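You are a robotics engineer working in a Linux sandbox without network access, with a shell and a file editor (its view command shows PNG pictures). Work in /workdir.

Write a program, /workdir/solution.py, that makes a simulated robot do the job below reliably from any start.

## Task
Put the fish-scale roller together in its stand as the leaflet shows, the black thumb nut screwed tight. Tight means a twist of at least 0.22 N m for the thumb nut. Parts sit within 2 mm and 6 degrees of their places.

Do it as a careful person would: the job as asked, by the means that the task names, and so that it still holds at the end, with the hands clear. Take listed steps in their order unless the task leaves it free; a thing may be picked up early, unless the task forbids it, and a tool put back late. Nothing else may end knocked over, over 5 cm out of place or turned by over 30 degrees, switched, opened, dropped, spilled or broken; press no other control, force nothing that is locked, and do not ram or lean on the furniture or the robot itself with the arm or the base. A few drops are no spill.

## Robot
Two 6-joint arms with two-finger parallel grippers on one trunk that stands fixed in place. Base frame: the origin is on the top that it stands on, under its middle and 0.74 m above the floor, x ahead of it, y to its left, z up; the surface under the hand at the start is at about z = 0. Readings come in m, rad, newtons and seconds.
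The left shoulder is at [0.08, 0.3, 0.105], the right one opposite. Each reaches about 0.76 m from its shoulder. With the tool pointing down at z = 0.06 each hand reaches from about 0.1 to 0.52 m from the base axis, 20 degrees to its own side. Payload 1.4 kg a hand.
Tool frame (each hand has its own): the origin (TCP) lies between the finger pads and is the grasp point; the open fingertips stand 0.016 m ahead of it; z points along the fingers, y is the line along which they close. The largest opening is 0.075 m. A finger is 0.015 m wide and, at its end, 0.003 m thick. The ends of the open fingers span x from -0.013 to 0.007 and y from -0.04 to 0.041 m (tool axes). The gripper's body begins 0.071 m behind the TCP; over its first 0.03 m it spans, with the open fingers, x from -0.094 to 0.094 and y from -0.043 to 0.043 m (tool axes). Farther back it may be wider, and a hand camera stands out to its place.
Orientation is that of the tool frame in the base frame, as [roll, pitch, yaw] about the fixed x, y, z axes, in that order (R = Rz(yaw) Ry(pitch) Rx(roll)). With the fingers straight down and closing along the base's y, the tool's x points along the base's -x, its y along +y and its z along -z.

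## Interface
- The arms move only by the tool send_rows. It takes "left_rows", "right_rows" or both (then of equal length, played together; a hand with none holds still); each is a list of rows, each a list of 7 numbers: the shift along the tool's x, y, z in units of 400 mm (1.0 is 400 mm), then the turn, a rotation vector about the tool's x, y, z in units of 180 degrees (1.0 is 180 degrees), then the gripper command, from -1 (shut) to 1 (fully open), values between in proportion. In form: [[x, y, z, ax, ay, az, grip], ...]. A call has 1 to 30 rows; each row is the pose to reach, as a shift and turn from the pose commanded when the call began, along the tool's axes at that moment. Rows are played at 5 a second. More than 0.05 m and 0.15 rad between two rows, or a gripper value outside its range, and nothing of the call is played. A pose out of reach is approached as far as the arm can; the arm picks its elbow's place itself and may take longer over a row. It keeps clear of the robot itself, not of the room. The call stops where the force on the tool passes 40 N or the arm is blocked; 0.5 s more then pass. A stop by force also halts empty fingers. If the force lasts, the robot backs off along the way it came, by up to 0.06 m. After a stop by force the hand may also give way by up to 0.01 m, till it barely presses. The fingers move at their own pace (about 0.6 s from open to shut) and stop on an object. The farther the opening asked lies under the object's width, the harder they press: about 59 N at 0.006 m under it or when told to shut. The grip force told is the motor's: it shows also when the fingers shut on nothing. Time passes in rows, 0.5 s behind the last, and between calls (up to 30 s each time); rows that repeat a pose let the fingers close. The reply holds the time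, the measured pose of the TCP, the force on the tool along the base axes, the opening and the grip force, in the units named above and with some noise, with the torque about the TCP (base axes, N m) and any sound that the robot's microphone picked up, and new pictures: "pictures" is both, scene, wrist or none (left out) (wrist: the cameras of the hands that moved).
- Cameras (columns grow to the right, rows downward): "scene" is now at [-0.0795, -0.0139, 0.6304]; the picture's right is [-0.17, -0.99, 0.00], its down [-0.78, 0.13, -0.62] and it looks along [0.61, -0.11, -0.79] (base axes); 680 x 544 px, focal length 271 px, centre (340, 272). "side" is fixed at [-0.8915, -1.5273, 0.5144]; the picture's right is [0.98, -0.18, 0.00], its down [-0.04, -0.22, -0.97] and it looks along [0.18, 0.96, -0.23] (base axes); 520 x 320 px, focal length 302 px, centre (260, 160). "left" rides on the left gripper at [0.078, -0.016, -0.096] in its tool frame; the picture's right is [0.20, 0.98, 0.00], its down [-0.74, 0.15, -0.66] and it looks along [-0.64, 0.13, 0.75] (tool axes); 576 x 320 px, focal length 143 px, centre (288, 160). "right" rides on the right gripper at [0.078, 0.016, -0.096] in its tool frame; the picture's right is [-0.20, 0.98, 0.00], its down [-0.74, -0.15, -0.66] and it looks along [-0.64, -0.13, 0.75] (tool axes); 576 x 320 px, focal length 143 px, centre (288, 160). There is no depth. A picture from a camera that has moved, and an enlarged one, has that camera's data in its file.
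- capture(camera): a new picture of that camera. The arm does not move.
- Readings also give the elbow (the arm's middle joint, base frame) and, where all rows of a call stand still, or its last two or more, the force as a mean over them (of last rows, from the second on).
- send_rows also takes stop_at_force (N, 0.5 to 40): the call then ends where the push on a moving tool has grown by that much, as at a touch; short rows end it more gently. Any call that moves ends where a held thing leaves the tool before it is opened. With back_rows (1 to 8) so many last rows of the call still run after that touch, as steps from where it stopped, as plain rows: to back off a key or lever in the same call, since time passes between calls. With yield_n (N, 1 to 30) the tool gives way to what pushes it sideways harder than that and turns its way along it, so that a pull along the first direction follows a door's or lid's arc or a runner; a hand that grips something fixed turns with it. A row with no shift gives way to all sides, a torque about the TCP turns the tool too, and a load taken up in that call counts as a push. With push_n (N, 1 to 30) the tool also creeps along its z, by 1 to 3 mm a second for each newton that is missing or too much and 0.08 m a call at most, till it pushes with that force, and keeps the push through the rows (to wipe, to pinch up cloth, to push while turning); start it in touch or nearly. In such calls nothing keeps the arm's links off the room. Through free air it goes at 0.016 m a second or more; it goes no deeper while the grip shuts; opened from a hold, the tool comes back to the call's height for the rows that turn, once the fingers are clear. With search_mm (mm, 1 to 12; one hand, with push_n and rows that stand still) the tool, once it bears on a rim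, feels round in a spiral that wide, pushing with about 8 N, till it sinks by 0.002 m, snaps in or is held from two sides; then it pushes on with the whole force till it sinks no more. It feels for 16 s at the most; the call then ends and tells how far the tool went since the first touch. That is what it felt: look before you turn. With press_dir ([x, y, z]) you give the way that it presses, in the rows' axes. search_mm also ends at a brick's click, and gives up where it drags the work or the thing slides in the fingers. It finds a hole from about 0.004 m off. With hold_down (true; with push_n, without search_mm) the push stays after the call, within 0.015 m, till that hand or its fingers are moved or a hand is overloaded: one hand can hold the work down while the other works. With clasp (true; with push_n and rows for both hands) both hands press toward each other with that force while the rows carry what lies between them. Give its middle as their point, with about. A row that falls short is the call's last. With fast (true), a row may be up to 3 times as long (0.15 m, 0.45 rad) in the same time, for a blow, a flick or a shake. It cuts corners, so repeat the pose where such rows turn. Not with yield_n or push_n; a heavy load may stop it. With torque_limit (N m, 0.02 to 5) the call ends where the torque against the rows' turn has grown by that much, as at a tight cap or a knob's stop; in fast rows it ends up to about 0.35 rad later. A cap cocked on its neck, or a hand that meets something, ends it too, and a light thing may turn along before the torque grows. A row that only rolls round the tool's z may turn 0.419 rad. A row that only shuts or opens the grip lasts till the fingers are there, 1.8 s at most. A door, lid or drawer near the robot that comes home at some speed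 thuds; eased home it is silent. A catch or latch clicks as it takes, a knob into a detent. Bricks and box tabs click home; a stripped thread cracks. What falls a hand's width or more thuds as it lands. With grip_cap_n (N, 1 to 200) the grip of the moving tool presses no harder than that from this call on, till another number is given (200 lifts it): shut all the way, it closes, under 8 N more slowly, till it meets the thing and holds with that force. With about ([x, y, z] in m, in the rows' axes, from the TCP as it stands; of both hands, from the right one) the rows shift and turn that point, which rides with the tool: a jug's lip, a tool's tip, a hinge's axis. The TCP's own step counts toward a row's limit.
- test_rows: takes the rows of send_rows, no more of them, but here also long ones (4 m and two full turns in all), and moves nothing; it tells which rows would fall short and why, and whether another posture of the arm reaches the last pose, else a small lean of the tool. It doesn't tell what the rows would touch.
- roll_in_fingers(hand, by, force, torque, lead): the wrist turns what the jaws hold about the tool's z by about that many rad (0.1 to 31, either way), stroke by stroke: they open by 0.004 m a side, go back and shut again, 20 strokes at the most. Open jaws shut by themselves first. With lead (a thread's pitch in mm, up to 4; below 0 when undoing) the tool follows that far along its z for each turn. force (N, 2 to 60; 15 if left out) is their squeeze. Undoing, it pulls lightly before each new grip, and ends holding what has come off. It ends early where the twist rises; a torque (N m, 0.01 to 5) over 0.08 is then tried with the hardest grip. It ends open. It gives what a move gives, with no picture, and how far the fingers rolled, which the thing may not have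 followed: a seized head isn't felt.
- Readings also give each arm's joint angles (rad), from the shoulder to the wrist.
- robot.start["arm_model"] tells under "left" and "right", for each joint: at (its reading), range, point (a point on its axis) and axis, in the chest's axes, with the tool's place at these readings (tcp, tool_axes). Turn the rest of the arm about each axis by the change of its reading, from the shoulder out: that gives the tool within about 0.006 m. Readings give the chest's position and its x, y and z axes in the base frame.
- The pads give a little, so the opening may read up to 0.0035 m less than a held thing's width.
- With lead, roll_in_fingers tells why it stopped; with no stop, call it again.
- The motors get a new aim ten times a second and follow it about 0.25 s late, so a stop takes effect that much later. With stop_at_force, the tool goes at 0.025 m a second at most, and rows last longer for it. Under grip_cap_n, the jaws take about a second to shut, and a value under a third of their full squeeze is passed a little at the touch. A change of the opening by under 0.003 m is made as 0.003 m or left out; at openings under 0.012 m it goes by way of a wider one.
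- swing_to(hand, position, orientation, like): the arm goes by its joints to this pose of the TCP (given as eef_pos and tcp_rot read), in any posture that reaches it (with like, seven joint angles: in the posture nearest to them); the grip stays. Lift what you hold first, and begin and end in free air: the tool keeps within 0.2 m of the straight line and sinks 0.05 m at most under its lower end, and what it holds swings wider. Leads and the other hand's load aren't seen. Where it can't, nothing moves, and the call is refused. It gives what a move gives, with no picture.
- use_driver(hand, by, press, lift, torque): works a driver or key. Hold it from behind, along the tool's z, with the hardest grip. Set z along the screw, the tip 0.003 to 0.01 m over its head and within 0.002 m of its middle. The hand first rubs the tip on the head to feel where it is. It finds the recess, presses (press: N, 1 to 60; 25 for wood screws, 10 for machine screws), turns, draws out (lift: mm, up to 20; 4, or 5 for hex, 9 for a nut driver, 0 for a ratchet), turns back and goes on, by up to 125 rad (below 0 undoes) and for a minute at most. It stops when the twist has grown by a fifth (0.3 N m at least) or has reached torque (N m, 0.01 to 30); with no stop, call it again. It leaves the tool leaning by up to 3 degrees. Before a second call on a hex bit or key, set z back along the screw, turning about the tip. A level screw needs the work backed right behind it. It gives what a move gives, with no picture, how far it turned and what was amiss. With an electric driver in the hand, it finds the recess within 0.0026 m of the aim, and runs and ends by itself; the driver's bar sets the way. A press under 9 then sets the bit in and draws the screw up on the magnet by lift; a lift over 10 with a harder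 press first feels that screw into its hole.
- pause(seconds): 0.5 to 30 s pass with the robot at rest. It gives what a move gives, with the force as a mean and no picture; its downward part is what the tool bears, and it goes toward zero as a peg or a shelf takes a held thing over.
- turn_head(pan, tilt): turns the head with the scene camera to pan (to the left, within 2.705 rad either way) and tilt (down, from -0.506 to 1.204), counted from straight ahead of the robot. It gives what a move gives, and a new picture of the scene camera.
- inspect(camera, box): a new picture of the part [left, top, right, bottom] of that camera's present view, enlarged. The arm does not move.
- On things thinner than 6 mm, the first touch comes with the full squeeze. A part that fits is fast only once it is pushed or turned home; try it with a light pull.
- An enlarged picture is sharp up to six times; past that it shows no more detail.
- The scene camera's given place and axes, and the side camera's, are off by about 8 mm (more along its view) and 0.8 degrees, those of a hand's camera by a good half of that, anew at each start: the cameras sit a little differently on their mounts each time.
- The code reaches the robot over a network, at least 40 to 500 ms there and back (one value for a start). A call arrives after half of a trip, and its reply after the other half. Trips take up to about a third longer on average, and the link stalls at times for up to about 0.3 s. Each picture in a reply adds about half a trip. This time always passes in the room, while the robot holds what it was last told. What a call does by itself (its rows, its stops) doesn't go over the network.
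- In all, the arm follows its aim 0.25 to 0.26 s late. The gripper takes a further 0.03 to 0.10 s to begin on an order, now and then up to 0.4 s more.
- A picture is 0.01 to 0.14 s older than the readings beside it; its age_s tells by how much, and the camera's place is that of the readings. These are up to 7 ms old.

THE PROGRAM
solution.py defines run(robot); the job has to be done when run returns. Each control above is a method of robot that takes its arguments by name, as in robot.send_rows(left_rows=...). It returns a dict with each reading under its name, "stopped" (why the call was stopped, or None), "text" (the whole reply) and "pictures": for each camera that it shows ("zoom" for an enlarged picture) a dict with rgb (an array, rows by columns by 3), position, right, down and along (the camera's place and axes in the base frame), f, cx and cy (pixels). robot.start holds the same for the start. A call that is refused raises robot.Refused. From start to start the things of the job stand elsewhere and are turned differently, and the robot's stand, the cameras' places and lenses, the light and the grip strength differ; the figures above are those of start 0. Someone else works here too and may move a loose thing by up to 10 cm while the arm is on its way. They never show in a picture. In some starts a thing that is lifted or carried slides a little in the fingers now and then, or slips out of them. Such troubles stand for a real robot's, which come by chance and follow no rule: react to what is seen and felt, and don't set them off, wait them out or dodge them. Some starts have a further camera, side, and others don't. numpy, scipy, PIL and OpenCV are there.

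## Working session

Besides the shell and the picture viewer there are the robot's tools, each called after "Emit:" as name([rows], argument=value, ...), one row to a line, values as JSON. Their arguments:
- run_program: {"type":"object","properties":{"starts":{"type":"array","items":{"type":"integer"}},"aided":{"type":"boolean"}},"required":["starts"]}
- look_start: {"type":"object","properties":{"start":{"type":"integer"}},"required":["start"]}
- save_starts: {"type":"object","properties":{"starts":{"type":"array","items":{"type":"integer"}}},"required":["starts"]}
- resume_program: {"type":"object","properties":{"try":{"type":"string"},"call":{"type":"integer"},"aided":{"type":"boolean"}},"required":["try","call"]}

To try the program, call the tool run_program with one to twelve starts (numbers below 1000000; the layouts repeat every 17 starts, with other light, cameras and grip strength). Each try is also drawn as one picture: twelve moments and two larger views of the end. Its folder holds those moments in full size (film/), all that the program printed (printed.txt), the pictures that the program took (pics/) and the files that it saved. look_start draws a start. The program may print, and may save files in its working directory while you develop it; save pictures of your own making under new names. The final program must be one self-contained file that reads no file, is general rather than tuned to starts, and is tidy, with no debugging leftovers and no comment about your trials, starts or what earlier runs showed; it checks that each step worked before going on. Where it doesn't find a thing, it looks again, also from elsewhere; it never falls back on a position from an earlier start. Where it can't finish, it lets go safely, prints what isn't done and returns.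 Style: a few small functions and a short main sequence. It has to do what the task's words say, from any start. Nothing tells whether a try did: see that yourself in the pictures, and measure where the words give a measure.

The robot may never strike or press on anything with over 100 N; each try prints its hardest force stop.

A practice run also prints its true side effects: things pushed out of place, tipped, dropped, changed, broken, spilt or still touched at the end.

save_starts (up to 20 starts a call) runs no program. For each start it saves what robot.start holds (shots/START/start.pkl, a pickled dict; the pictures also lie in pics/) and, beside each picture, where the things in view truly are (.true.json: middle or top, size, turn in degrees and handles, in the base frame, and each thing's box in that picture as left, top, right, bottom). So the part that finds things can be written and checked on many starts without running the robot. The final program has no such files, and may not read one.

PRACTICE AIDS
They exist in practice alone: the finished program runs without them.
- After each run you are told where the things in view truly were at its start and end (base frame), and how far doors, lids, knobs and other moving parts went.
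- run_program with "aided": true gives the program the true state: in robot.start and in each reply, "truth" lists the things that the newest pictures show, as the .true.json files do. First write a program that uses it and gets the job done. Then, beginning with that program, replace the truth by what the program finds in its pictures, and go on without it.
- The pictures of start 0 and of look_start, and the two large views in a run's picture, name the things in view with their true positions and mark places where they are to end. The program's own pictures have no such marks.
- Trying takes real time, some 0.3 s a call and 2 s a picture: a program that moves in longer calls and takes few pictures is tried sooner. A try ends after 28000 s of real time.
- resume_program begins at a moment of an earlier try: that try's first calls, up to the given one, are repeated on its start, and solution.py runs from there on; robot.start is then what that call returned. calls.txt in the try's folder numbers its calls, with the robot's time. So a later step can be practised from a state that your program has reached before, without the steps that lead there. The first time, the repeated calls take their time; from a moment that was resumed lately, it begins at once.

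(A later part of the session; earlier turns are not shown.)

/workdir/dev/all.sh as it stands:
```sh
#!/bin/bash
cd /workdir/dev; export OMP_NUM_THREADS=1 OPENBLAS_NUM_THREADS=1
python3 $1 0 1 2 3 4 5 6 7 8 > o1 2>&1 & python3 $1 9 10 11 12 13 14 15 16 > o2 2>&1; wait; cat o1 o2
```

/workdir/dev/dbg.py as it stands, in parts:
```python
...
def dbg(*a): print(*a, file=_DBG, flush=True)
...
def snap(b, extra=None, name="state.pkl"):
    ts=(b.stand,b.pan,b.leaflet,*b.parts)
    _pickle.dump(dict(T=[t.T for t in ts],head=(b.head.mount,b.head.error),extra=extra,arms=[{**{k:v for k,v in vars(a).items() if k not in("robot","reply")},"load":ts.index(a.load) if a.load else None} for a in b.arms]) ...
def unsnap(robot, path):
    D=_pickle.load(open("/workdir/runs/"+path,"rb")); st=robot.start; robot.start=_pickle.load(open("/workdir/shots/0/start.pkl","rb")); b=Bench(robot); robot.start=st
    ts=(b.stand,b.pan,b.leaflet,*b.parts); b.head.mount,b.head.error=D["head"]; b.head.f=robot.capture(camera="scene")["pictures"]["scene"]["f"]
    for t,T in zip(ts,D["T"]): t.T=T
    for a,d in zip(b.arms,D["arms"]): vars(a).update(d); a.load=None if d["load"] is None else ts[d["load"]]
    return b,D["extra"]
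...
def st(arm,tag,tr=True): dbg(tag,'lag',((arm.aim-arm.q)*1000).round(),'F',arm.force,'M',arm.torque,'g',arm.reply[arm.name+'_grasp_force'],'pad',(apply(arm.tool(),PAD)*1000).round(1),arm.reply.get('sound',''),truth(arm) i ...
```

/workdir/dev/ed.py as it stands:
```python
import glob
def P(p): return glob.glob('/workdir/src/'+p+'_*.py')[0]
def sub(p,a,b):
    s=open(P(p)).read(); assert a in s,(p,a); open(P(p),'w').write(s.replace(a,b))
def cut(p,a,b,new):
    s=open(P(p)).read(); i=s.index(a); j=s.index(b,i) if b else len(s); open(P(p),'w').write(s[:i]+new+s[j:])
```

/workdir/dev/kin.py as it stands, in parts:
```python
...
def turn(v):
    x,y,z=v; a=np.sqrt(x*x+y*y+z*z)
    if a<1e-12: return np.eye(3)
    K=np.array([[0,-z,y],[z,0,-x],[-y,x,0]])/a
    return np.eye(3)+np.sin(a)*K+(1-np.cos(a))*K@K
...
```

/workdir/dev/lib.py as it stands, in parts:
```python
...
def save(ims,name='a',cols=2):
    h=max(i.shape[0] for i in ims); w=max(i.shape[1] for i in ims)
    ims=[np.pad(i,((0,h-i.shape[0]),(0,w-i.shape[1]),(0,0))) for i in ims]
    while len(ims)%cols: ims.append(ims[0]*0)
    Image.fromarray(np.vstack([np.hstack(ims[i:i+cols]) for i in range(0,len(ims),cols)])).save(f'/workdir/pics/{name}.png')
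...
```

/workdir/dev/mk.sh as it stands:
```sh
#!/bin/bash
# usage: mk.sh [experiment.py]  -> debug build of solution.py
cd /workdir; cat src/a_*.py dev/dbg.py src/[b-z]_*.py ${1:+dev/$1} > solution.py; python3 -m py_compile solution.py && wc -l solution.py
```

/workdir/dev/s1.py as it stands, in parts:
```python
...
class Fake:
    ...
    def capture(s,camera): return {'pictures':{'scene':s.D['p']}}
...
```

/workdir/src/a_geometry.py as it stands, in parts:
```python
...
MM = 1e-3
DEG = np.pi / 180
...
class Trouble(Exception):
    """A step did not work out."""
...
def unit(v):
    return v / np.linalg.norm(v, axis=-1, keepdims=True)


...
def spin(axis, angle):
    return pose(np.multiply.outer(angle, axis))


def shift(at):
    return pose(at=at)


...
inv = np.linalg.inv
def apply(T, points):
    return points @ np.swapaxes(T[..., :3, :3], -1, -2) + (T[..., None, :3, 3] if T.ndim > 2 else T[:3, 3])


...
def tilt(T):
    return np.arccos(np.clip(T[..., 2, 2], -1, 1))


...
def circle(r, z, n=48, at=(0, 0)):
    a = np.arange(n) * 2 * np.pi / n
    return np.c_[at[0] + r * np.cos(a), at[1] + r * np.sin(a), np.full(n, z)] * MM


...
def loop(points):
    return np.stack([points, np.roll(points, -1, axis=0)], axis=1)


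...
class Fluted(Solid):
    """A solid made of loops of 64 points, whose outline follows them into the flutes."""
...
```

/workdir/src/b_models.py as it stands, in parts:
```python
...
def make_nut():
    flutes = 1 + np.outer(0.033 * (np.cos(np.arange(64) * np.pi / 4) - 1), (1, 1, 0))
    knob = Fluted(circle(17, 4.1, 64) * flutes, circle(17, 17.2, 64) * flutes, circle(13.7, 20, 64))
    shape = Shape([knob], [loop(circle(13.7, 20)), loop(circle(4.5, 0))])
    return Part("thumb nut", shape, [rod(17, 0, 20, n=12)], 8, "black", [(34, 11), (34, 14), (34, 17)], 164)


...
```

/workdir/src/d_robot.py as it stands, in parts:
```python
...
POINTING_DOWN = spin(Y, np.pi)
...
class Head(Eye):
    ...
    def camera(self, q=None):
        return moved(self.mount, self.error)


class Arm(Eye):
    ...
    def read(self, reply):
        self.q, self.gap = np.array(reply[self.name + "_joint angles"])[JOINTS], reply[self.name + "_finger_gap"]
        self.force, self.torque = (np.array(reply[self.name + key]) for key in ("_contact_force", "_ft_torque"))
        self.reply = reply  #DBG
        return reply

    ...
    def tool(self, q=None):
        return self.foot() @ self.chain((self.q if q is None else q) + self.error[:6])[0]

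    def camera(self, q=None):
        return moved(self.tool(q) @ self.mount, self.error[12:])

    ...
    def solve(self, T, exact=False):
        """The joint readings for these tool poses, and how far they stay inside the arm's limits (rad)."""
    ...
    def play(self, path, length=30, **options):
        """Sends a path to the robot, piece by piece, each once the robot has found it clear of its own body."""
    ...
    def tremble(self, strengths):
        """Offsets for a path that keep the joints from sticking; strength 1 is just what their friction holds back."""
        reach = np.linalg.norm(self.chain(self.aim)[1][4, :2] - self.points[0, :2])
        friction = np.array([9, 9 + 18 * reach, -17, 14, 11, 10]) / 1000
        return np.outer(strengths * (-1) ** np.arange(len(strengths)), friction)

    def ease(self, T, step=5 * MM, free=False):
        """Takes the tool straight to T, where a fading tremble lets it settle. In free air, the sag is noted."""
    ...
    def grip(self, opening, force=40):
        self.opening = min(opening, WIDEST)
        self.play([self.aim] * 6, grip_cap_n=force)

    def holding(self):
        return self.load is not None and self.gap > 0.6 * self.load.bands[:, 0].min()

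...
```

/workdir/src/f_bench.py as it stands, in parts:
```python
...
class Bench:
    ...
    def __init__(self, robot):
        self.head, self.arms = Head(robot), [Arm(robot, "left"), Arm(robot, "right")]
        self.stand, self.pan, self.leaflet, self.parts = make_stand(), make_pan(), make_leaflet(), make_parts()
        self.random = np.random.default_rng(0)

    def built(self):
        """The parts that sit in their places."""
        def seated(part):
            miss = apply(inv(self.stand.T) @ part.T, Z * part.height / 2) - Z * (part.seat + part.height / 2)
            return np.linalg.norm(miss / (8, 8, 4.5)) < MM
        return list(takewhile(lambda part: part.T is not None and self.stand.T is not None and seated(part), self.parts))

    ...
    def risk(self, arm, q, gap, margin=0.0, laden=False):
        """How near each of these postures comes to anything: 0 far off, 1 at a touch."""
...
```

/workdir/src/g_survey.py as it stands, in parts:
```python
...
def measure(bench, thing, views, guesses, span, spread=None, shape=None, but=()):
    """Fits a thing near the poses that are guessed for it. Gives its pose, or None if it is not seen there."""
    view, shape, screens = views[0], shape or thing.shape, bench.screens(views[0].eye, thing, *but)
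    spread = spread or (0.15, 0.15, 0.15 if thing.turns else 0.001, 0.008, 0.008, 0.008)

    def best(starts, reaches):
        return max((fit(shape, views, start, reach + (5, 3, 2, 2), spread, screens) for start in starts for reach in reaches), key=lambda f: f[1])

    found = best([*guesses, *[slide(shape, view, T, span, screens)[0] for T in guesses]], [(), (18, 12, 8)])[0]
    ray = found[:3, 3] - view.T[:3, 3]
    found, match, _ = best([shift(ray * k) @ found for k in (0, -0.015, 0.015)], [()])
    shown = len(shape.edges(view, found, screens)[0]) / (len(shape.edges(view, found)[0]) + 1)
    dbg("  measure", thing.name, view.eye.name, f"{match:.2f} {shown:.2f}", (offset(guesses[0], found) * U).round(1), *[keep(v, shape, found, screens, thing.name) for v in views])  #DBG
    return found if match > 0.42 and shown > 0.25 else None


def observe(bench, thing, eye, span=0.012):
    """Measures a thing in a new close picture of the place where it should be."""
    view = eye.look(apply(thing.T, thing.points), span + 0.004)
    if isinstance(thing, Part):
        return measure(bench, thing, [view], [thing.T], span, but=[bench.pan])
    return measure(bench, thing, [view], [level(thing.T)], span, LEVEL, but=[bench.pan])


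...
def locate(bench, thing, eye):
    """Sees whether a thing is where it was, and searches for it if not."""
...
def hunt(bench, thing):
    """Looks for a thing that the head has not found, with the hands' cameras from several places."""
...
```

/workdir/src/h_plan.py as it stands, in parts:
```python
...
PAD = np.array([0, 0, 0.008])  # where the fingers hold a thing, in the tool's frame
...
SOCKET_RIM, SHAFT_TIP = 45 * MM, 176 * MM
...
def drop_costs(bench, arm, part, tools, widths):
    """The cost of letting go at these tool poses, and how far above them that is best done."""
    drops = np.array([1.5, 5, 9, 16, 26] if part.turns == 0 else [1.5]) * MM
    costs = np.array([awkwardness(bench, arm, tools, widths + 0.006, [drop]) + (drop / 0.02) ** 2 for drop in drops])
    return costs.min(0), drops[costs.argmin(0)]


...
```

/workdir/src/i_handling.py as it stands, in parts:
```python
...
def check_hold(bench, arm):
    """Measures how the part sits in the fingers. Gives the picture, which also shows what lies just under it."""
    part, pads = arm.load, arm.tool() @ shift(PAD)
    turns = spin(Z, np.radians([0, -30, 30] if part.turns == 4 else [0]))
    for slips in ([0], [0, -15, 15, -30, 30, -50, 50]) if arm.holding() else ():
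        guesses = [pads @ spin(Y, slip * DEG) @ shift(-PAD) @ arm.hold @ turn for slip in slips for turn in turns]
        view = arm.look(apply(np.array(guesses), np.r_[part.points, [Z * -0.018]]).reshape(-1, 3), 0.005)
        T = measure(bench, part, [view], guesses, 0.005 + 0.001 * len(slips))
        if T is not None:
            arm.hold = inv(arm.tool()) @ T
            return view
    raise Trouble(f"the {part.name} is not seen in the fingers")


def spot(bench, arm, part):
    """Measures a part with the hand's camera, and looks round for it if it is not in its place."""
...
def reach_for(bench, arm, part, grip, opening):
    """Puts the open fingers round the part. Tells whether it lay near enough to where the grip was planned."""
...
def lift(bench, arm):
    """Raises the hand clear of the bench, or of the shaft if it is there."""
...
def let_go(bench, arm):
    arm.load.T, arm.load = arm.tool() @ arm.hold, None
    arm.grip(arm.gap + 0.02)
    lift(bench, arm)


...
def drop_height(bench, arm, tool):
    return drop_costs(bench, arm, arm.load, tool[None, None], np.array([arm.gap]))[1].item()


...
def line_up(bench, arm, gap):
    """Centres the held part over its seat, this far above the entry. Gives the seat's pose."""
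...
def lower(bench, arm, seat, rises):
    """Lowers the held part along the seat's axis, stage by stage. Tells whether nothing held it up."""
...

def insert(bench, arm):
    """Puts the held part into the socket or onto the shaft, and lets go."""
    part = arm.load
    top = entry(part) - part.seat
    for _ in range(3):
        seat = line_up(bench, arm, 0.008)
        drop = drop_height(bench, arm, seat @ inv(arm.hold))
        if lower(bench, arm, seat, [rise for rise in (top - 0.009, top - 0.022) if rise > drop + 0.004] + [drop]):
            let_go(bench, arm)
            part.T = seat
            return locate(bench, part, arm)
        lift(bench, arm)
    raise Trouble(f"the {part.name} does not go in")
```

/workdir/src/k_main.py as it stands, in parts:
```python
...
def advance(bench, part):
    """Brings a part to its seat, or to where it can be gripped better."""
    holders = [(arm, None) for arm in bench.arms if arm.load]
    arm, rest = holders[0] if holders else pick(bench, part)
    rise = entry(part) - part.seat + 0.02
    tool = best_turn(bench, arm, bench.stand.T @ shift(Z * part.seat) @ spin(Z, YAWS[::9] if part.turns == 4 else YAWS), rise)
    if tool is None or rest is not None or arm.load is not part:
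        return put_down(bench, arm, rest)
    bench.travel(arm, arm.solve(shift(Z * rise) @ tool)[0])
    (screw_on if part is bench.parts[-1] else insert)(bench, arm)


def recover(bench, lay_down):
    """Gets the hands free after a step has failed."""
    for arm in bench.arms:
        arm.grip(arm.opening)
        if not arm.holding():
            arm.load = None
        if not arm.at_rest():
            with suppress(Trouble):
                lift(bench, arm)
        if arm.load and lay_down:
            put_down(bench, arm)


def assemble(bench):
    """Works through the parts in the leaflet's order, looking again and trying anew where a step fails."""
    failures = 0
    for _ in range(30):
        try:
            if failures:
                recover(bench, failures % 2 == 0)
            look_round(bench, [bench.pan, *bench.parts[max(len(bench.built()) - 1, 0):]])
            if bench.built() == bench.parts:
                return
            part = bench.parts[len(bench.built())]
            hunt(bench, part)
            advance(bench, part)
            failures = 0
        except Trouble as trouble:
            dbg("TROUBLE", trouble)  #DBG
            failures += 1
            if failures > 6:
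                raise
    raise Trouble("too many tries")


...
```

```bash
cd /workdir/runs; grep -v ease 027*/dbg.txt | cut -c1-220; tail -1 027*/calls.txt
```

```text
0 [-0.04 -0.03 -0.03 -0.02 -0.02 -0.02 -0.02 -0.02 -0.02 -0.03 -0.03 -0.04]
5 [-0.07 -0.04 -0.    0.02  0.04  0.05  0.05  0.04  0.02 -0.   -0.04 -0.07]
10 [-0.1  -0.04  0.02  0.07  0.1   0.12  0.12  0.1   0.07  0.01 -0.04 -0.11]
15 [-0.14 -0.06  0.03  0.11  0.16  0.19  0.19  0.16  0.11  0.03 -0.06 -0.15]
20 [-0.19 -0.08  0.04  0.14  0.23  0.27  0.27  0.22  0.14  0.03 -0.08 -0.19]
weak lag [ 3.  3. -4.  1. -1.  6.] F [-1.1 -0.3 -2.4] M [ 0.   -0.01  0.  ] g 12.3 pad [228.4 151.5 185.7]  stand [236 151  23] y143 t0 b nut [235 151 182] y-9 t0
0.16151734700014608
turn 30 lag [-1. -3. -1.  4. -5. -5.] F [2.3 0.5 0.8] M [-0.05  0.03  0.03] g 11.9 pad [227.1 149.2 185.5]  stand [236 151  23] y143 t0 b nut [236 150 182] y-39 t0
0.04657229600755275
turn 60 lag [ 2.  2. -4.  9. -8. -3.] F [-2.   0.  -2.1] M [ 0.   -0.03  0.08] g 11.7 pad [225.7 150.1 185.5]  stand [236 151  23] y143 t0 b nut [235 151 182] y-69 t0
-0.09374854339452177
REFUSED left hand would fall short: row 5, 6, 7, 8, 9, 10, 11, 12 (row 5: joint 4 at its end (1 is at the shoulder); short by 0.004 m and 0.07 rad; no clear posture reaches the last pose from here; it does wi [ 42.  -7. 
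589 924.3 s test_rows
```

```bash
cd /workdir/dev; cat > e11.py <<'EOF'
def wrench(arm,at,lean,angles,h=.011):
    heading=np.arctan2(*(at-arm.points[0])[1::-1])
    return shift(at)@spin(Z,heading+angles)@shift(Z*h)@spin(Y,-lean)@POINTING_DOWN@shift(-PAD)
def sweep(arm,tools):
    path,room=arm.solve(np.r_[tools,[tools[-1]]*4],exact=True)
    arm.play(path+arm.sag+arm.tremble(np.r_[[1.0]*(len(path)-3),.8,.6,0]))
def run(robot):
    b,seat=unsnap(robot,'026_start12/state.pkl'); arm=b.arms[0]; nut=arm.load
    T=arm.tool()@arm.hold; at=T[:3,3].copy()
    arm.grip(0,6); here=arm.tool(arm.aim-arm.sag)
    sweep(arm,shift(at)@spin(Z,-np.radians(np.linspace(0,55,10)[1:]))@shift(-at)@here)
    nut.T,arm.load=arm.tool()@arm.hold,None
    dbg('moved',at*1000,nut.T[:3,3]*1000)
    arm.grip(.046); st(arm,'open'); L=12*DEG; A=np.radians(np.linspace(55,-55,19))
    arm.ease(wrench(arm,at,L,A[-1]),free=True)
    for k in range(22):
        if k<2:
            nut.T=observe(b,nut,arm,.004); dbg('end',nut.T[:3,3]*1000)
        sweep(arm,wrench(arm,at,L,A[::-1]))
        T=observe(b,nut,arm,.004); nut.T=T; at[2]=T[2,3]; dbg('begin',T[:3,3]*1000)
        arm.grip(0,6); hold=inv(arm.tool())@nut.T
        sweep(arm,wrench(arm,at,L,A)); st(arm,f'stroke {k}',k%3==0 or arm.torque[2]>.1); nut.T=arm.tool()@hold
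        done=arm.torque[2]>.2 or abs((arm.aim-arm.q)[5])>.02
        arm.grip(.046)
        if done: break
    snap(b,at)
EOF
./mk.sh e11.py
```

```text
1319 solution.py
```

Emit:
resume_program(try="026_start12", call=578, aided=true)

```text
start 12: the program ran to its end; ended at 1315 s after 219 calls; force stops 0; side effects: none; picture: runs/028_start12/film.png
truly, at the start (base frame, m): roller stand middle [0.236, 0.151, 0.023], turned 143.0 degrees; roller handle middle [0.474, -0.135, 0.09], turned -168.0 degrees; stitch disc middle [0.387, -0.118, 0.022], turned -77.0 degrees; narrow spacer middle [0.3, -0.03, 0.023], turned -77.0 degrees; scale drum middle [0.194, -0.16, 0.021], turned 172.0 degrees; wide spacer middle [0.299, -0.171, 0.016], turned 10.0 degrees; stitch disc middle [0.364, -0.016, 0.022], turned -77.0 degrees; thumb nut middle [0.116, -0.077, 0.01], turned -142.0 degrees; leaflet middle [0.561, 0.307, 0.133], turned -78.0 degrees; roller pan middle [0.358, -0.079, 0.016], turned -77.0 degrees; sprinkles jar middle [0.375, -0.567, 0.035], turned -82.0 degrees
truly, at the end (base frame, m): roller stand middle [0.236, 0.151, 0.023], turned 143.0 degrees; roller handle middle [0.236, 0.151, 0.094], turned 141.0 degrees; stitch disc middle [0.236, 0.151, 0.161], turned -86.0 degrees; scale drum middle [0.237, 0.151, 0.128], turned -109.0 degrees; wide spacer middle [0.236, 0.151, 0.149], turned 24.0 degrees; stitch disc middle [0.237, 0.151, 0.101], turned 2.0 degrees; thumb nut middle [0.236, 0.151, 0.175], turned -21.0 degrees; sprinkles jar middle [0.375, -0.567, 0.035], turned -82.0 degrees; roller pan middle [0.358, -0.079, 0.016], turned -78.0 degrees; leaflet middle [0.561, 0.307, 0.133], turned -78.0 degrees
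```

```bash
cd /workdir/runs; grep -v ease 028*/dbg.txt | cut -c1-220 | sed 's/  */ /g'; tail -1 028*/calls.txt
```

```text
moved [225.11 154.27 173.7 ] [226.99 153.83 173.43]
open lag [ 2. 2. -5. 8. -7. -1.] F [ 0.2 0.7 -1.8] M [-0.02 -0.06 0.04] g 0.0 pad [225.8 150.1 185.3] stand [236 151 23] y143 t0 b nut [236 151 182] y-63 t0
 measure thumb nut left 0.96 0.99 [ 0.1 -1.6 0.3 0.9 -1.2 0.7] #1 t30
end [227.62 155.2 174.15]
 measure thumb nut left 0.94 0.99 [ 0.8 -0.2 -0.3 -1.9 3.7 -0.1] #2 t33
begin [225.23 151.86 174.01]
stroke 0 lag [ 2. -2. -5. 10. -3. -7.] F [0.7 0.6 0.6] M [-0.04 -0.06 0. ] g 5.4 pad [227.1 153.6 185. ] stand [236 151 23] y143 t0 b nut [236 151 182] y-171 t0
 measure thumb nut left 0.93 0.99 [-0.1 0.3 1.9 2. 0.4 -0.1] #3 t71
end [226.81 154.08 173.55]
 measure thumb nut left 0.94 0.99 [-0.2 0.7 -0.1 -2.1 -2.2 0.1] #4 t74
begin [225.1 151.61 173.59]
stroke 1 lag [ 4. 4. -6. 11. -3. -4.] F [ 0.1 -0.7 -0.2] M [0.02 0.02 0.06] g 4.6 pad [227.3 154.1 185.5] 
 measure thumb nut left 0.93 0.99 [-1.2 -0.1 3.2 2.5 0.6 0.1] #5 t110
begin [225.19 151.7 173.27]
stroke 2 lag [ 2. -1. -5. 10. -3. -6.] F [ 1.6 -0.9 0.2] M [-0.04 -0.08 0.08] g 6.5 pad [227.1 153.5 184.7] 
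 measure thumb nut left 0.93 0.99 [ 0.8 -1. 1.4 -0.9 2. 0.3] #6 t144
begin [224.87 151.45 173.17]
stroke 3 lag [ 6. 1. -8. 12. -3. 1.] F [-0.1 -1.1 0.2] M [-0.02 -0.09 0.05] g 5.7 pad [227.8 154.4 184.1] stand [236 151 23] y143 t0 b nut [236 151 181] y-130 t0
 measure thumb nut left 0.94 0.99 [ 0.7 0.8 4.5 -2.3 -2.1 0.4] #7 t184
begin [225.06 151.59 172.63]
stroke 4 lag [ 8. 0. -5. 10. -1. 1.] F [-1. 0.5 0.5] M [-0.02 -0.04 0.07] g 9.5 pad [227.8 154.5 184.1] 
 measure thumb nut left 0.91 0.99 [-0.9 0.6 0.9 2.3 -2.5 0.3] #8 t222
begin [225.1 151.9 172.3]
stroke 5 lag [ 6. 2. -6. 10. -1. -0.] F [ 0.9 -1. 1.2] M [ 0. -0.04 0.1 ] g 6.3 pad [227.5 154.2 184. ] 
 measure thumb nut left 0.94 0.99 [-0.4 -1.4 2. 1. 2. 0.4] #9 t260
begin [225.04 151.8 171.92]
stroke 6 lag [ 2. 2. -7. 12. -7. -4.] F [-1.6 0.5 0.4] M [-0.05 -0.06 0.06] g 6.6 pad [227.6 154.1 183.4] stand [236 151 23] y143 t0 b nut [236 151 180] y-93 t0
 measure thumb nut left 0.93 0.99 [ 1.4 0.3 2.3 -3.1 0.3 -0.2] #10 t296
begin [224.93 151.75 171.9 ]
stroke 7 lag [ 8. 2. -5. 11. -1. 3.] F [ 0.4 -0.3 0.1] M [ 0.02 -0.04 0.1 ] g 6.2 pad [228.1 154.3 184. ] 
 measure thumb nut left 0.94 0.99 [-0.5 1.4 0.9 -1. -3.6 -0.4] #11 t336
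begin [225.03 151.63 171.22]
stroke 8 lag [ 4. 1. -3. 9. -1. -0.] F [-1.5 0. -0.1] M [ 0.02 -0.04 0.08] g 5.6 pad [227.4 153.7 183.3] 
 measure thumb nut left 0.92 0.99 [-1. -0.6 3.7 1.9 1. 0.3] #12 t373
begin [224.92 151.63 170.7 ]
stroke 9 lag [ 4. 0. -3. 11. -1. -2.] F [ 2.8 -0.5 2.6] M [0.01 0.01 0.06] g 6.1 pad [227.6 153.3 182.6] stand [236 151 23] y143 t0 b nut [236 151 178] y-54 t0
 measure thumb nut left 0.91 0.99 [ 1. -0.6 1.6 -1.8 2.4 0.2] #13 t409
begin [224.69 151.44 170.59]
stroke 10 lag [ 4. 3. -7. 12. -0. -4.] F [ 1. -0.5 0.1] M [0.05 0.02 0.07] g 9.8 pad [227.1 153.5 182.2] 
 measure thumb nut left 0.92 0.99 [ 0.7 1.4 1.4 -2.3 -2.8 -0.3] #14 t439
begin [224.86 151.19 169.83]
stroke 11 lag [ 4. 0. -5. 10. -1. -4.] F [ 2.1 -1.8 1.5] M [ 0.06 -0.06 0.05] g 6.1 pad [227.3 153.6 181.3] 
 measure thumb nut left 0.92 0.99 [-1.2 0.1 2.7 2.6 0.4 0.5] #15 t475
begin [224.96 151.63 169.82]
stroke 12 lag [ 2. -1. -6. 12. -1. -6.] F [ 0.8 -1.3 0.7] M [0.04 0.02 0.11] g 6.3 pad [227.2 153. 180.9] stand [236 151 23] y143 t0 b nut [236 151 177] y-17 t0
 measure thumb nut left 0.92 0.99 [ 0.4 -1. 1.6 -1.6 1.8 0.1] #16 t514
begin [225.37 151.74 169.3 ]
stroke 13 lag [ 2. 1. -9. 14. -3. -6.] F [ 1.1 -1.3 0.1] M [-0.04 0. 0.05] g 8.6 pad [227.2 153.5 180.1] 
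 measure thumb nut left 0.93 0.99 [ 1. 0.8 1.1 -2.1 -0.8 0.1] #17 t555
begin [225.33 151.71 168.72]
stroke 14 lag [ 8. 1. -6. 12. -0. -0.] F [-0.4 -0.8 0.5] M [ 0. -0.07 0.04] g 6.9 pad [228. 154. 180.1] 
 measure thumb nut left 0.92 0.99 [-0.8 1. 2.1 1.4 -2.7 0.7] #18 t592
begin [225.16 151.84 168.77]
stroke 15 lag [ 6. -1. -7. 13. -0. 7.] F [ 0.1 -0.2 -0.6] M [ 0.01 -0.05 0.03] g 8.3 pad [228.2 153.5 179.4] stand [236 151 23] y143 t0 b nut [237 152 176] y19 t0
 measure thumb nut left 0.89 0.99 [-0.4 -1.3 1.7 1.6 2.7 -0.2] #19 t631
begin [225.3 151.71 168.14]
stroke 16 lag [11. 2. -8. 13. -0. 5.] F [-1.1 0. -0.3] M [-0.01 -0.08 0.08] g 5.9 pad [228.5 154.7 179.3] 
 measure thumb nut left 0.91 0.99 [ 1.2 -0.1 2.4 -3.5 0.7 0.3] #20 t668
begin [225.07 151.56 167.89]
stroke 17 lag [ 8. 4. -9. 14. 2. -0.] F [ 1. 1. -0.3] M [-0.03 -0.01 0.02] g 4.9 pad [227.6 154. 179.2] 
 measure thumb nut left 0.89 0.99 [-0.1 1.1 1.3 0.5 -3.9 -0.1] #21 t704
begin [224.83 151.45 167.51]
stroke 18 lag [ 8. 1. -7. 14. -0. -4.] F [-0.1 -1.2 1. ] M [-0.02 -0.11 0.12] g 6.1 pad [228.1 153.8 178.8] stand [236 151 23] y143 t0 b nut [236 151 175] y56 t0
 measure thumb nut left 0.93 0.99 [-1.2 -0.6 2.1 3.3 1.9 -0. ] #22 t747
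begin [225.07 151.72 166.91]
stroke 19 lag [ 11. 4. -11. 8. -10. -6.] F [-1.2 0.6 -0.7] M [-0.01 -0.08 0.17] g 7.3 pad [227.8 157.3 177.7] stand [236 151 23] y143 t0 b nut [236 151 175] y-3 t0
 measure thumb nut left 0.91 0.99 [ 1.1 -0.5 4.8 -4.8 4.4 -0. ] #23 t774
begin [225.13 151.58 166.53]
stroke 20 lag [ 9. 3. -10. 11. -1. -2.] F [-2.7 1.2 0.7] M [ 0. -0.12 0.09] g 3.8 pad [227.4 155.1 177.4] 
 measure thumb nut left 0.93 0.99 [ 0.5 1. -0.9 -0.7 -3.4 0.4] #24 t794
begin [225.2 151.99 166.8 ]
stroke 21 lag [ 8. 6. -12. 17. 4. -4.] F [0.3 0. 0.3] M [-0.04 -0.03 0.05] g 3.1 pad [227.2 153.7 177.8] stand [236 151 23] y143 t0 b nut [236 154 175] y-21 t1
797 1314.7 s send_rows
```

```bash
cd /workdir/dev; python3 - <<'EOF'
from ed import *
sub('b','Fluted(circle(17, 4.1, 64) * flutes, circle(17, 17.2, 64) * flutes, circle(13.7, 20, 64))','Fluted(circle(17.35, 3.8, 64) * flutes, circle(17.35, 17.15, 64) * flutes, circle(14, 20, 64))')
sub('b','loop(circle(13.7, 20))','loop(circle(14, 20))')
s=open('e11.py').read()
s=s[:s.index('def run')]+'''def run(robot):
    b,at=unsnap(robot,'028_start12/state.pkl'); arm=b.arms[0]; nut=b.parts[-1]; L=12*DEG
    at=np.array([.2271,.1521,.165])
    sweep(arm,wrench(arm,at,L,np.radians(np.linspace(-55,40,16))))
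    nut.T=observe(b,nut,arm,.004); dbg(nut.T[:3,3]*1000)
    arm.ease(wrench(arm,at,L,40*DEG),free=True); st(arm,'free'); arm.grip(0,30)
    def feel(tag):
        arm.play([arm.aim]*8); r=robot.capture(camera='left')
        dbg(tag,((arm.aim-arm.q)*1000).round(),arm.force,arm.torque,'tool yaw',round(np.arctan2(*arm.tool()[1::-1,1])/DEG,1),[t['yaw'] for t in r['truth'] if t['name'] in('thumb nut','roller stand','roller handle')],re.findall('[^\\n]*(?:crack|sound|heard)[^\\n]*',arm.reply['text']))
    feel('shut'); dbg(arm.reply['text'][:700])
    for a in range(37,4,-3):
        arm.play([arm.solve(wrench(arm,at,L,a*DEG),exact=True)[0]+arm.sag]*2); feel(a)
    snap(b,at)
'''
open('e11.py','w').write(s)
EOF
./mk.sh e11.py
```

```text
1312 solution.py
```

Emit:
resume_program(try="028_start12", call=797, aided=true)

```text
start 12: the program ran to its end; ended at 1381 s after 67 calls; force stops 0; side effects: roller knob is still touched; picture: runs/029_start12/film.png
truly, at the start (base frame, m): roller stand middle [0.236, 0.151, 0.023], turned 143.0 degrees; roller handle middle [0.474, -0.135, 0.09], turned -168.0 degrees; stitch disc middle [0.387, -0.118, 0.022], turned -77.0 degrees; narrow spacer middle [0.3, -0.03, 0.023], turned -77.0 degrees; scale drum middle [0.194, -0.16, 0.021], turned 172.0 degrees; wide spacer middle [0.299, -0.171, 0.016], turned 10.0 degrees; stitch disc middle [0.364, -0.016, 0.022], turned -77.0 degrees; thumb nut middle [0.116, -0.077, 0.01], turned -142.0 degrees; leaflet middle [0.561, 0.307, 0.133], turned -78.0 degrees; roller pan middle [0.358, -0.079, 0.016], turned -77.0 degrees; sprinkles jar middle [0.375, -0.567, 0.035], turned -82.0 degrees
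truly, at the end (base frame, m): roller stand middle [0.236, 0.151, 0.023], turned 143.0 degrees; roller handle middle [0.236, 0.151, 0.094], turned 138.0 degrees; stitch disc middle [0.237, 0.152, 0.161], turned -89.0 degrees; scale drum middle [0.237, 0.152, 0.128], turned -112.0 degrees; wide spacer middle [0.237, 0.152, 0.149], turned 21.0 degrees; stitch disc middle [0.237, 0.151, 0.101], turned -1.0 degrees; thumb nut middle [0.237, 0.152, 0.175], turned -48.0 degrees; sprinkles jar middle [0.375, -0.567, 0.035], turned -82.0 degrees; roller pan middle [0.358, -0.079, 0.016], turned -78.0 degrees; leaflet middle [0.561, 0.307, 0.133], turned -78.0 degrees
```

```bash
cd /workdir/runs; cat 029*/dbg.txt | cut -c1-220 | sed 's/  */ /g'; tail -1 029*/calls.txt
```

```text
 measure thumb nut left 0.76 0.99 [-1.7 0.9 11.2 1.5 1. -2.2] #1 t956
[226.33 152.2 165.48]
 ease [ 3. -1. -6. 3. 3. 7.] [ 0.2 0.4 -0. ] [-0.5 -1.2 0. ]
free lag [ 3. -1. -6. 3. 3. 7.] F [-0.5 -1.2 0. ] M [ 0.05 -0.02 0.05] g 0.1 pad [227.3 152.5 176. ] stand [236 151 23] y143 t0 b nut [236 151 175] y-21 t0
shut [ 5. -1. -6. 3. 3. 7.] [ 0. -1.3 0.9] [ 0.01 0.02 -0.01] tool yaw 88.4 [143.0, 141.0, -21.0] []
t: 1330.9
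left_eef_pos: [0.2331, 0.1431, 0.1882]
left_tcp_rot: [-3.1, 0.227, 3.073]
left_contact_force: [0.0, -1.3, 0.9]
left_mean force: [-0.3, -1.14, 0.83]
left_ft_torque: [0.01, 0.02, -0.01]
left_finger_gap: 0.0322
left_grasp_force: 30.3
left_joint angles: [0.698, -0.169, 0.0, 1.712, 1.391, 1.67, 0.616]
left_elbow: [0.0411, 0.316, 0.3651]
right_eef_pos: [0.1723, -0.4991, 0.2321]
right_tcp_rot: [-3.129, 0.485, 2.108]
right_contact_force: [0.8, -1.2, 2.7]
right_mean force: [1.03, -1.35, 2.01]
right_ft_torque: [-0.02, -0.06, 0.03]
right_finger_gap: 0.0529
right_grasp_force: 0.0
right_joint angles: [-1.052, -0.349, 0.0, 1.7, 1.306, 1.574, -0.017]
right_elbow: [0.025, -0.2391, 0.3529]
left joi
37 [ 5. -1. -3. -0. 0. -7.] [-0.6 -0.8 0.6] [-0.06 0.02 0.08] tool yaw 86.4 [143.0, 139.0, -23.0] []
34 [ 5. -2. -2. -2. -2. -25.] [ 0.3 0.1 -0.1] [ 0.01 -0.02 0.2 ] tool yaw 84.3 [143.0, 139.0, -25.0] []
31 [ 6. -3. -3. -3. -2. -28.] [-0.5 -0.8 0.1] [ 0.01 -0.02 0.28] tool yaw 81.6 [143.0, 139.0, -27.0] []
28 [ 6. -2. -3. -4. -1. -32.] [ 0.4 -0.5 0.5] [ 0.03 -0.01 0.32] tool yaw 78.8 [143.0, 139.0, -30.0] []
25 [ 9. -3. -2. -4. 0. -33.] [-0.2 -1.9 0.5] [ 0.02 -0.02 0.35] tool yaw 76.0 [143.0, 139.0, -33.0] []
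22 [ 7. -3. -1. -5. -1. -37.] [ 1.3 -1.2 1.3] [0.1 0.05 0.34] tool yaw 73.2 [143.0, 138.0, -35.0] []
19 [ 9. -4. -2. -5. -0. -40.] [ 1.5 -2.5 1.6] [0.12 0. 0.38] tool yaw 70.4 [143.0, 138.0, -38.0] []
16 [ 10. -4. -2. -5. -0. -43.] [ 1.8 -2.5 1.1] [0.14 0.01 0.41] tool yaw 67.7 [143.0, 138.0, -41.0] []
13 [ 12. -3. -1. -6. -2. -48.] [ 1.2 -2.9 1.3] [ 0.16 -0.01 0.44] tool yaw 65.0 [143.0, 138.0, -43.0] []
10 [ 13. -5. -1. -6. -2. -53.] [ 0.8 -0.8 0. ] [ 0.15 -0.02 0.49] tool yaw 62.4 [143.0, 138.0, -46.0] []
7 [ 15. -3. -1. -4. -1. -54.] [ 1.2 -1.2 2.3] [ 0.13 -0.01 0.55] tool yaw 59.6 [143.0, 138.0, -48.0] []
864 1381.2 s capture
```

```bash
cd /workdir/dev; sed -i "s/for a in range(37,4,-3):/for a in range(34,-57,-6):/; s/; dbg(arm.reply\['text'\]\[:700\])//" e11.py; ./mk.sh e11.py
```

```text
1312 solution.py
```

Emit:
resume_program(try="028_start12", call=797, aided=true)

```text
start 12: the program ran to its end; ended at 1404 s after 92 calls; force stops 0; side effects: roller knob is still touched; picture: runs/030_start12/film.png
truly, at the start (base frame, m): roller stand middle [0.236, 0.151, 0.023], turned 143.0 degrees; roller handle middle [0.474, -0.135, 0.09], turned -168.0 degrees; stitch disc middle [0.387, -0.118, 0.022], turned -77.0 degrees; narrow spacer middle [0.3, -0.03, 0.023], turned -77.0 degrees; scale drum middle [0.194, -0.16, 0.021], turned 172.0 degrees; wide spacer middle [0.299, -0.171, 0.016], turned 10.0 degrees; stitch disc middle [0.364, -0.016, 0.022], turned -77.0 degrees; thumb nut middle [0.116, -0.077, 0.01], turned -142.0 degrees; leaflet middle [0.561, 0.307, 0.133], turned -78.0 degrees; roller pan middle [0.358, -0.079, 0.016], turned -77.0 degrees; sprinkles jar middle [0.375, -0.567, 0.035], turned -82.0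 degrees
truly, at the end (base frame, m): roller stand middle [0.236, 0.151, 0.023], turned 142.0 degrees; roller handle middle [0.236, 0.152, 0.094], turned 137.0 degrees; stitch disc middle [0.237, 0.153, 0.161], turned -91.0 degrees; scale drum middle [0.237, 0.152, 0.128], turned -114.0 degrees; wide spacer middle [0.237, 0.152, 0.149], turned 20.0 degrees; stitch disc middle [0.237, 0.152, 0.101], turned -2.0 degrees; thumb nut middle [0.237, 0.152, 0.175], turned -58.0 degrees; sprinkles jar middle [0.375, -0.567, 0.035], turned -82.0 degrees; roller pan middle [0.358, -0.079, 0.016], turned -78.0 degrees; leaflet middle [0.561, 0.307, 0.133], turned -78.0 degrees
```

```bash
cd /workdir/runs; cat 030*/dbg.txt | cut -c1-220 | sed 's/  */ /g' | tail -17
```

```text
shut [ 3. 1. -8. 3. 3. 5.] [-1.3 0.6 0.1] [-0.02 0.01 -0.06] tool yaw 88.4 [143.0, 141.0, -21.0] []
34 [ 5. 0. -7. -2. -2. -23.] [-0.3 -0.7 0.2] [-0.01 -0.01 0.19] tool yaw 84.2 [143.0, 139.0, -25.0] []
28 [ 7. -1. -5. -4. -1. -28.] [-0.7 -0.2 0.1] [-0.02 -0.05 0.3 ] tool yaw 78.6 [143.0, 139.0, -30.0] []
22 [ 7. -3. -4. -6. -1. -39.] [-0.1 -2.5 -0.1] [ 0.02 -0.02 0.33] tool yaw 73.3 [143.0, 138.0, -35.0] []
16 [ 10. -4. -2. -6. -1. -45.] [ 0.1 -1.4 1.5] [ 0.1 -0.02 0.42] tool yaw 67.8 [143.0, 138.0, -41.0] []
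10 [ 11. -4. -2. -8. -2. -53.] [ 1. -1.1 0.6] [0.17 0.02 0.49] tool yaw 62.3 [143.0, 138.0, -46.0] []
4 [ 11. -5. -1. -5. -5. -59.] [ 2.1 -0.9 0.5] [ 0.15 -0.01 0.54] tool yaw 56.7 [143.0, 138.0, -50.0] []
-2 [ 12. -5. -3. 0. -5. -65.] [ 1.6 -0.9 0.3] [0.15 0.01 0.59] tool yaw 51.1 [142.0, 138.0, -51.0] []
-8 [ 11. -5. -3. 5. -3. -61.] [ 1.1 -2.1 0.2] [ 0.13 -0.01 0.53] tool yaw 44.8 [142.0, 137.0, -53.0] []
-14 [ 8. -4. -4. 11. -3. -50.] [ 0.9 -1.5 -0.1] [-0.01 -0.05 0.44] tool yaw 38.0 [142.0, 137.0, -54.0] []
-20 [ 11. -3. -5. 12. 3. -40.] [-0.4 0.1 -0.5] [ 0.01 -0.1 0.37] tool yaw 31.5 [142.0, 138.0, -54.0] []
-26 [ 5. 0. -7. 18. 2. -28.] [ 1. -1.7 1.7] [ 0.07 -0.01 0.24] tool yaw 24.5 [142.0, 138.0, -54.0] []
-32 [ 6. 2. -9. 19. 0. -49.] [-1.5 -0.2 0.1] [ 0.02 -0.05 0.41] tool yaw 19.8 [142.0, 138.0, -55.0] []
-38 [ 7. 2. -9. 22. 8. -47.] [-2. 0.2 -0.5] [ 0.04 -0.1 0.41] tool yaw 13.6 [142.0, 137.0, -56.0] []
-44 [ 6. 4. -11. 28. 12. -46.] [-2. -0.2 0.7] [0.04 0.02 0.41] tool yaw 7.5 [142.0, 138.0, -56.0] []
-50 [ 3. 4. -12. 29. 9. -44.] [-1.2 -0.3 0.4] [ 0. -0.1 0.42] tool yaw 1.2 [142.0, 138.0, -57.0] []
-56 [ 5. 6. -12. 27. 9. -54.] [-3.1 0.3 0.2] [ 0.05 -0.11 0.53] tool yaw -4.1 [142.0, 137.0, -58.0] []
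```

```bash
cd /workdir; cat > src/j_screw.py <<'EOF'
# ---------------------------------------------------------------- screwing the nut down

PITCH, THREAD_END = 1.25 * MM, 164 * MM
TIGHT = 0.35  # N m over the wrist's own friction; the job asks for 0.22
STROKE = np.arange(60, -61, -4) * DEG


def sweep(arm, tools):
    """Turns the tool through these poses. Gives the twist that the wrist then feels against a clockwise turn."""
    for piece in np.array_split(tools, -(-len(tools) // 28)):
        path = arm.solve(np.r_[piece, piece[-1:]], exact=True)[0]
        arm.play(path + arm.sag + arm.tremble(np.r_[np.ones(len(piece)), 0]) * (1, 1, 1, 1, 1, 0))
    return arm.torque[2]


def start_thread(arm):
    """Gives the nut a first turn with the grip that it came in."""
    nut = arm.tool() @ arm.hold
    tools = nut @ spin(Z, STROKE[STROKE <= 0]) @ inv(nut) @ arm.tool(arm.aim - arm.sag)
    arm.grip(0, 12)
    with suppress(Blocked):
        sweep(arm, tools[:1 + np.cumprod(arm.solve(tools[1:])[1] > 0.04).sum()])


def spanner(arm, nut, lean):
    """The tool's poses along a stroke on the nut."""
    heading = np.arctan2(*(nut.T[:3, 3] - arm.points[0])[1::-1])
    at = nut.T[:3, 3] + np.outer(0.011 + PITCH * STROKE / (2 * np.pi), Z)
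    return shift(at) @ spin(Z, heading + STROKE) @ spin(Y, -lean) @ POINTING_DOWN @ shift(-PAD)


def plan_strokes(bench, nut):
    """The arm and lean that give the longest stroke, and which part of a full stroke is open to them."""
    options = []
    for arm in bench.arms:
        for lean in np.arange(8, 62, 3) * DEG:
            q, room = arm.solve(spanner(arm, nut, lean))
            free = (room > 0.06) & (arm.solve(shift(Z * 0.03) @ spanner(arm, nut, lean))[1] > 0.03) & (bench.risk(arm, q, 0.046) < 1.5)
            span = max(np.split(np.arange(len(q)), np.flatnonzero(np.diff(free)) + 1), key=lambda run: free[run].sum())
            options.append((free[span].sum() - 15 * lean, arm, lean, span[free[span]]))
    _, arm, lean, span = max(options, key=lambda option: option[0] if len(option[3]) > 4 else -np.inf)
    if len(span) <= 4:
        raise Trouble("no hand can turn the thumb nut")
    return arm, lean, span


def stroke(arm, tools, idle):
    """Turns the nut through one stroke, in shorter steps and a firmer grip once it bites. Tells whether it is tight."""
    twist, done = 0, 1
    arm.grip(0, 14)
    while done < len(tools) and twist < TIGHT:
        step = 5 if twist < 0.1 else 1
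        twist, done = sweep(arm, tools[done:done + step]) - idle, min(done + step, len(tools))
        if twist > 0.08:
            arm.grip(0, 45)
            twist = np.mean([arm.feel() for _ in range(3)]) - idle
        dbg("   twist", done, round(twist, 2), ((arm.aim - arm.q) * 1000).round(), arm.force)  #DBG
    if twist >= TIGHT:  # a little way back, which only frees the handle in its socket
        nut = shift(apply(tools[done - 1], PAD))
        sweep(arm, nut @ spin(Z, np.radians([2, 4, 6, 7])) @ inv(nut) @ tools[done - 1])
    arm.grip(0.046)
    return twist >= TIGHT


def screw_down(bench, nut):
    """Runs the nut down the stud till it is tight, and sees after each stroke that it has followed."""
    arm, lean, span = plan_strokes(bench, nut)
    dbg("strokes", arm.name, lean / DEG, STROKE[span[[0, -1]]] / DEG)  #DBG
    if not reach_for(bench, arm, nut, inv(nut.T) @ spanner(arm, nut, lean)[span[0]], 0.052):
        raise Trouble("the thumb nut is not on the stud")
    idle = np.mean([sweep(arm, tools) for tools in np.array_split(spanner(arm, nut, lean)[span], 5)])
    heights, tight = [], False
    while not tight:
        sweep(arm, spanner(arm, nut, lean)[span[::-1]])
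        spot(bench, arm, nut)
        heights.append(nut.T[2, 3])
        nut.seat = np.clip(heights[-1], THREAD_END, SHAFT_TIP - 4 * MM)
        due = (len(heights) - 1) * np.ptp(STROKE[span]) * PITCH / (2 * np.pi)
        dbg("  stroke", len(heights), round(idle, 2), nut.T[:3, 3] * 1000, round(tilt(nut.T) / DEG, 1))  #DBG
        if tilt(nut.T) > 10 * DEG or due - (heights[0] - heights[-1]) > 3.5 * MM:
            raise Trouble("the thumb nut does not run down its thread")
        tight = stroke(arm, spanner(arm, nut, lean)[span], idle)
    lift(bench, arm)
    if heights[-1] > THREAD_END + 4 * MM:
        raise Trouble("the thumb nut sticks above the disc")
    bench.tight = True


EOF
cd dev; python3 - <<'EOF'
from ed import *
sub('b','[(34, 11), (34, 14), (34, 17)], 164)','[(34, 11), (34, 14), (34, 17)], 172)')
sub('d','''    def holding(self):''','''    def feel(self):
        """The twist on the resting tool about the upright."""
        self.read(self.robot.pause(seconds=0.5))
        return self.torque[2]

    def holding(self):''')
sub('f','self.random = np.random.default_rng(0)','self.random, self.tight = np.random.default_rng(0), False')
sub('h','drops = np.array([1.5, 5, 9, 16, 26] if part.turns == 0 else [1.5]) * MM','drops = np.array({0: [1.5, 5, 9, 16, 26], 4: [1.5], 8: [-2]}[part.turns]) * MM')
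sub('g','''    def best(starts, reaches):''','''    if isinstance(thing, Part) and thing.turns:
        guesses = [T @ spin(Z, k * 2 * np.pi / 3 / thing.turns) for T in guesses for k in (0, -1, 1)]

    def best(starts, reaches):''')
sub('g','0.008, 0.008, 0.008)\n\n    if isinstance','0.008, 0.008, 0.008)\n    if isinstance')
sub('i','''    turns = spin(Z, np.radians([0, -30, 30] if part.turns == 4 else [0]))
''','')
sub('i',' @ arm.hold @ turn for slip in slips for turn in turns]',' @ arm.hold for slip in slips]')
cut('i','    for _ in range(3):\n        seat = line_up','    raise Trouble(f"the {part.name} does not go in','''    for nudge in (0, -1.5, 1.5):  # along the line of sight, where the camera is least sure
        seat = shift(unit(arm.camera()[:3, 2] * (1, 1, 0)) * nudge * MM) @ line_up(bench, arm, 0.01)
        drop = drop_height(bench, arm, seat @ inv(arm.hold))
        if lower(bench, arm, seat, [rise for rise in (top - 0.009, top - 0.022) if rise > drop + 0.004] + [drop]):
            if part is bench.parts[-1]:
                start_thread(arm)
            let_go(bench, arm)
            part.T = seat
            return locate(bench, part, arm)
        lift(bench, arm)
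''')
sub('k','''    (screw_on if part is bench.parts[-1] else insert)(bench, arm)
''','''    insert(bench, arm)
''')
sub('k','''            arm.load = None
''','''            arm.load = None
            arm.grip(arm.gap + 0.015)
''')
sub('k','''            if bench.built() == bench.parts:
                return
            part = bench.parts[len(bench.built())]
            hunt(bench, part)
            advance(bench, part)
''','''            if bench.built() != bench.parts:
                advance(bench, bench.parts[len(bench.built())])
            elif not bench.tight:
                screw_down(bench, bench.parts[-1])
            else:
                return
''')
sub('k','''    holders = [(arm''','''    hunt(bench, part)
    holders = [(arm''')
EOF
./mk.sh; ./all.sh s1.py | awk -F'|' '{print substr($1,1,3), $NF}'
```

```text
1388 solution.py
0 .  #2 .64 c.7 e4 X.47
1 .  .80 c.8 e5 X.43
2 .  .93 c1.0 e4 X.40
3 .  .89 c1.0 e3 X.37
4 .  .60 c.7 e4 X.44
5 .  .73 c.7 e3 X.50
6 .  #2 .62 c.8 e6 X.41
7 .  .78 c.7 e2 X.47
8 .  .93 c1.0 e5 X.42
9 .  .66 c.9 e4 X.47
10   .90 c1.0 e4 X.48
11   .69 c.9 e3 X.41
12   .95 c1.0 e2 X.49
13   .81 c1.0 e3 X.45
14   .71 c1.0 e4 X.42
15   .96 c1.0 e6 X.41
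16   X.49
```

```bash
cd /workdir/dev; python3 -c "
from PIL import Image
a=Image.open('/workdir/pics/a0.png'); b=Image.open('/workdir/pics/a9.png'); c=Image.new('RGB',(a.width,a.height+b.height)); c.paste(a,(0,0)); c.paste(b,(0,a.height)); c.save('/workdir/pics/a.png')"; grep -h "^search" ../runs/024*/dbg.txt | grep -v "stand\|pan\|leaflet" | sed 's/\[.*\]//' | sort | awk '{k=$2" "$3" "$(NF-1); a[k]=a[k]" "$NF} END{for(k in a) print k, a[k]}' | cut -c1-200
```

```text
wide spacer scene  0.66 0.7 0.76 0.77
handle left left  0.77
scale drum left  0.21 0.28 0.35
narrow spacer scene  0.77 0.78 0.79 0.79
lower stitch scene  0.89 0.89 0.91 0.93
scale drum scene  0.02 0.04 0.08 0.19 0.19 0.24 0.25 0.26 0.27 0.3 0.33 0.38 0.38 0.41 0.48 0.51 0.53 0.53 0.55 0.55 0.69 0.71 0.75 0.79 0.84
narrow spacer left  0.35
handle scene scene  0.6 0.64 0.69 0.75 0.77 0.78 0.78 0.81 0.85 0.85 0.86 0.86 0.88 0.89
wide spacer left  0.7
thumb nut scene  0.87 0.93 0.95 0.98
upper stitch scene  0.89 0.89 0.9 0.93
```

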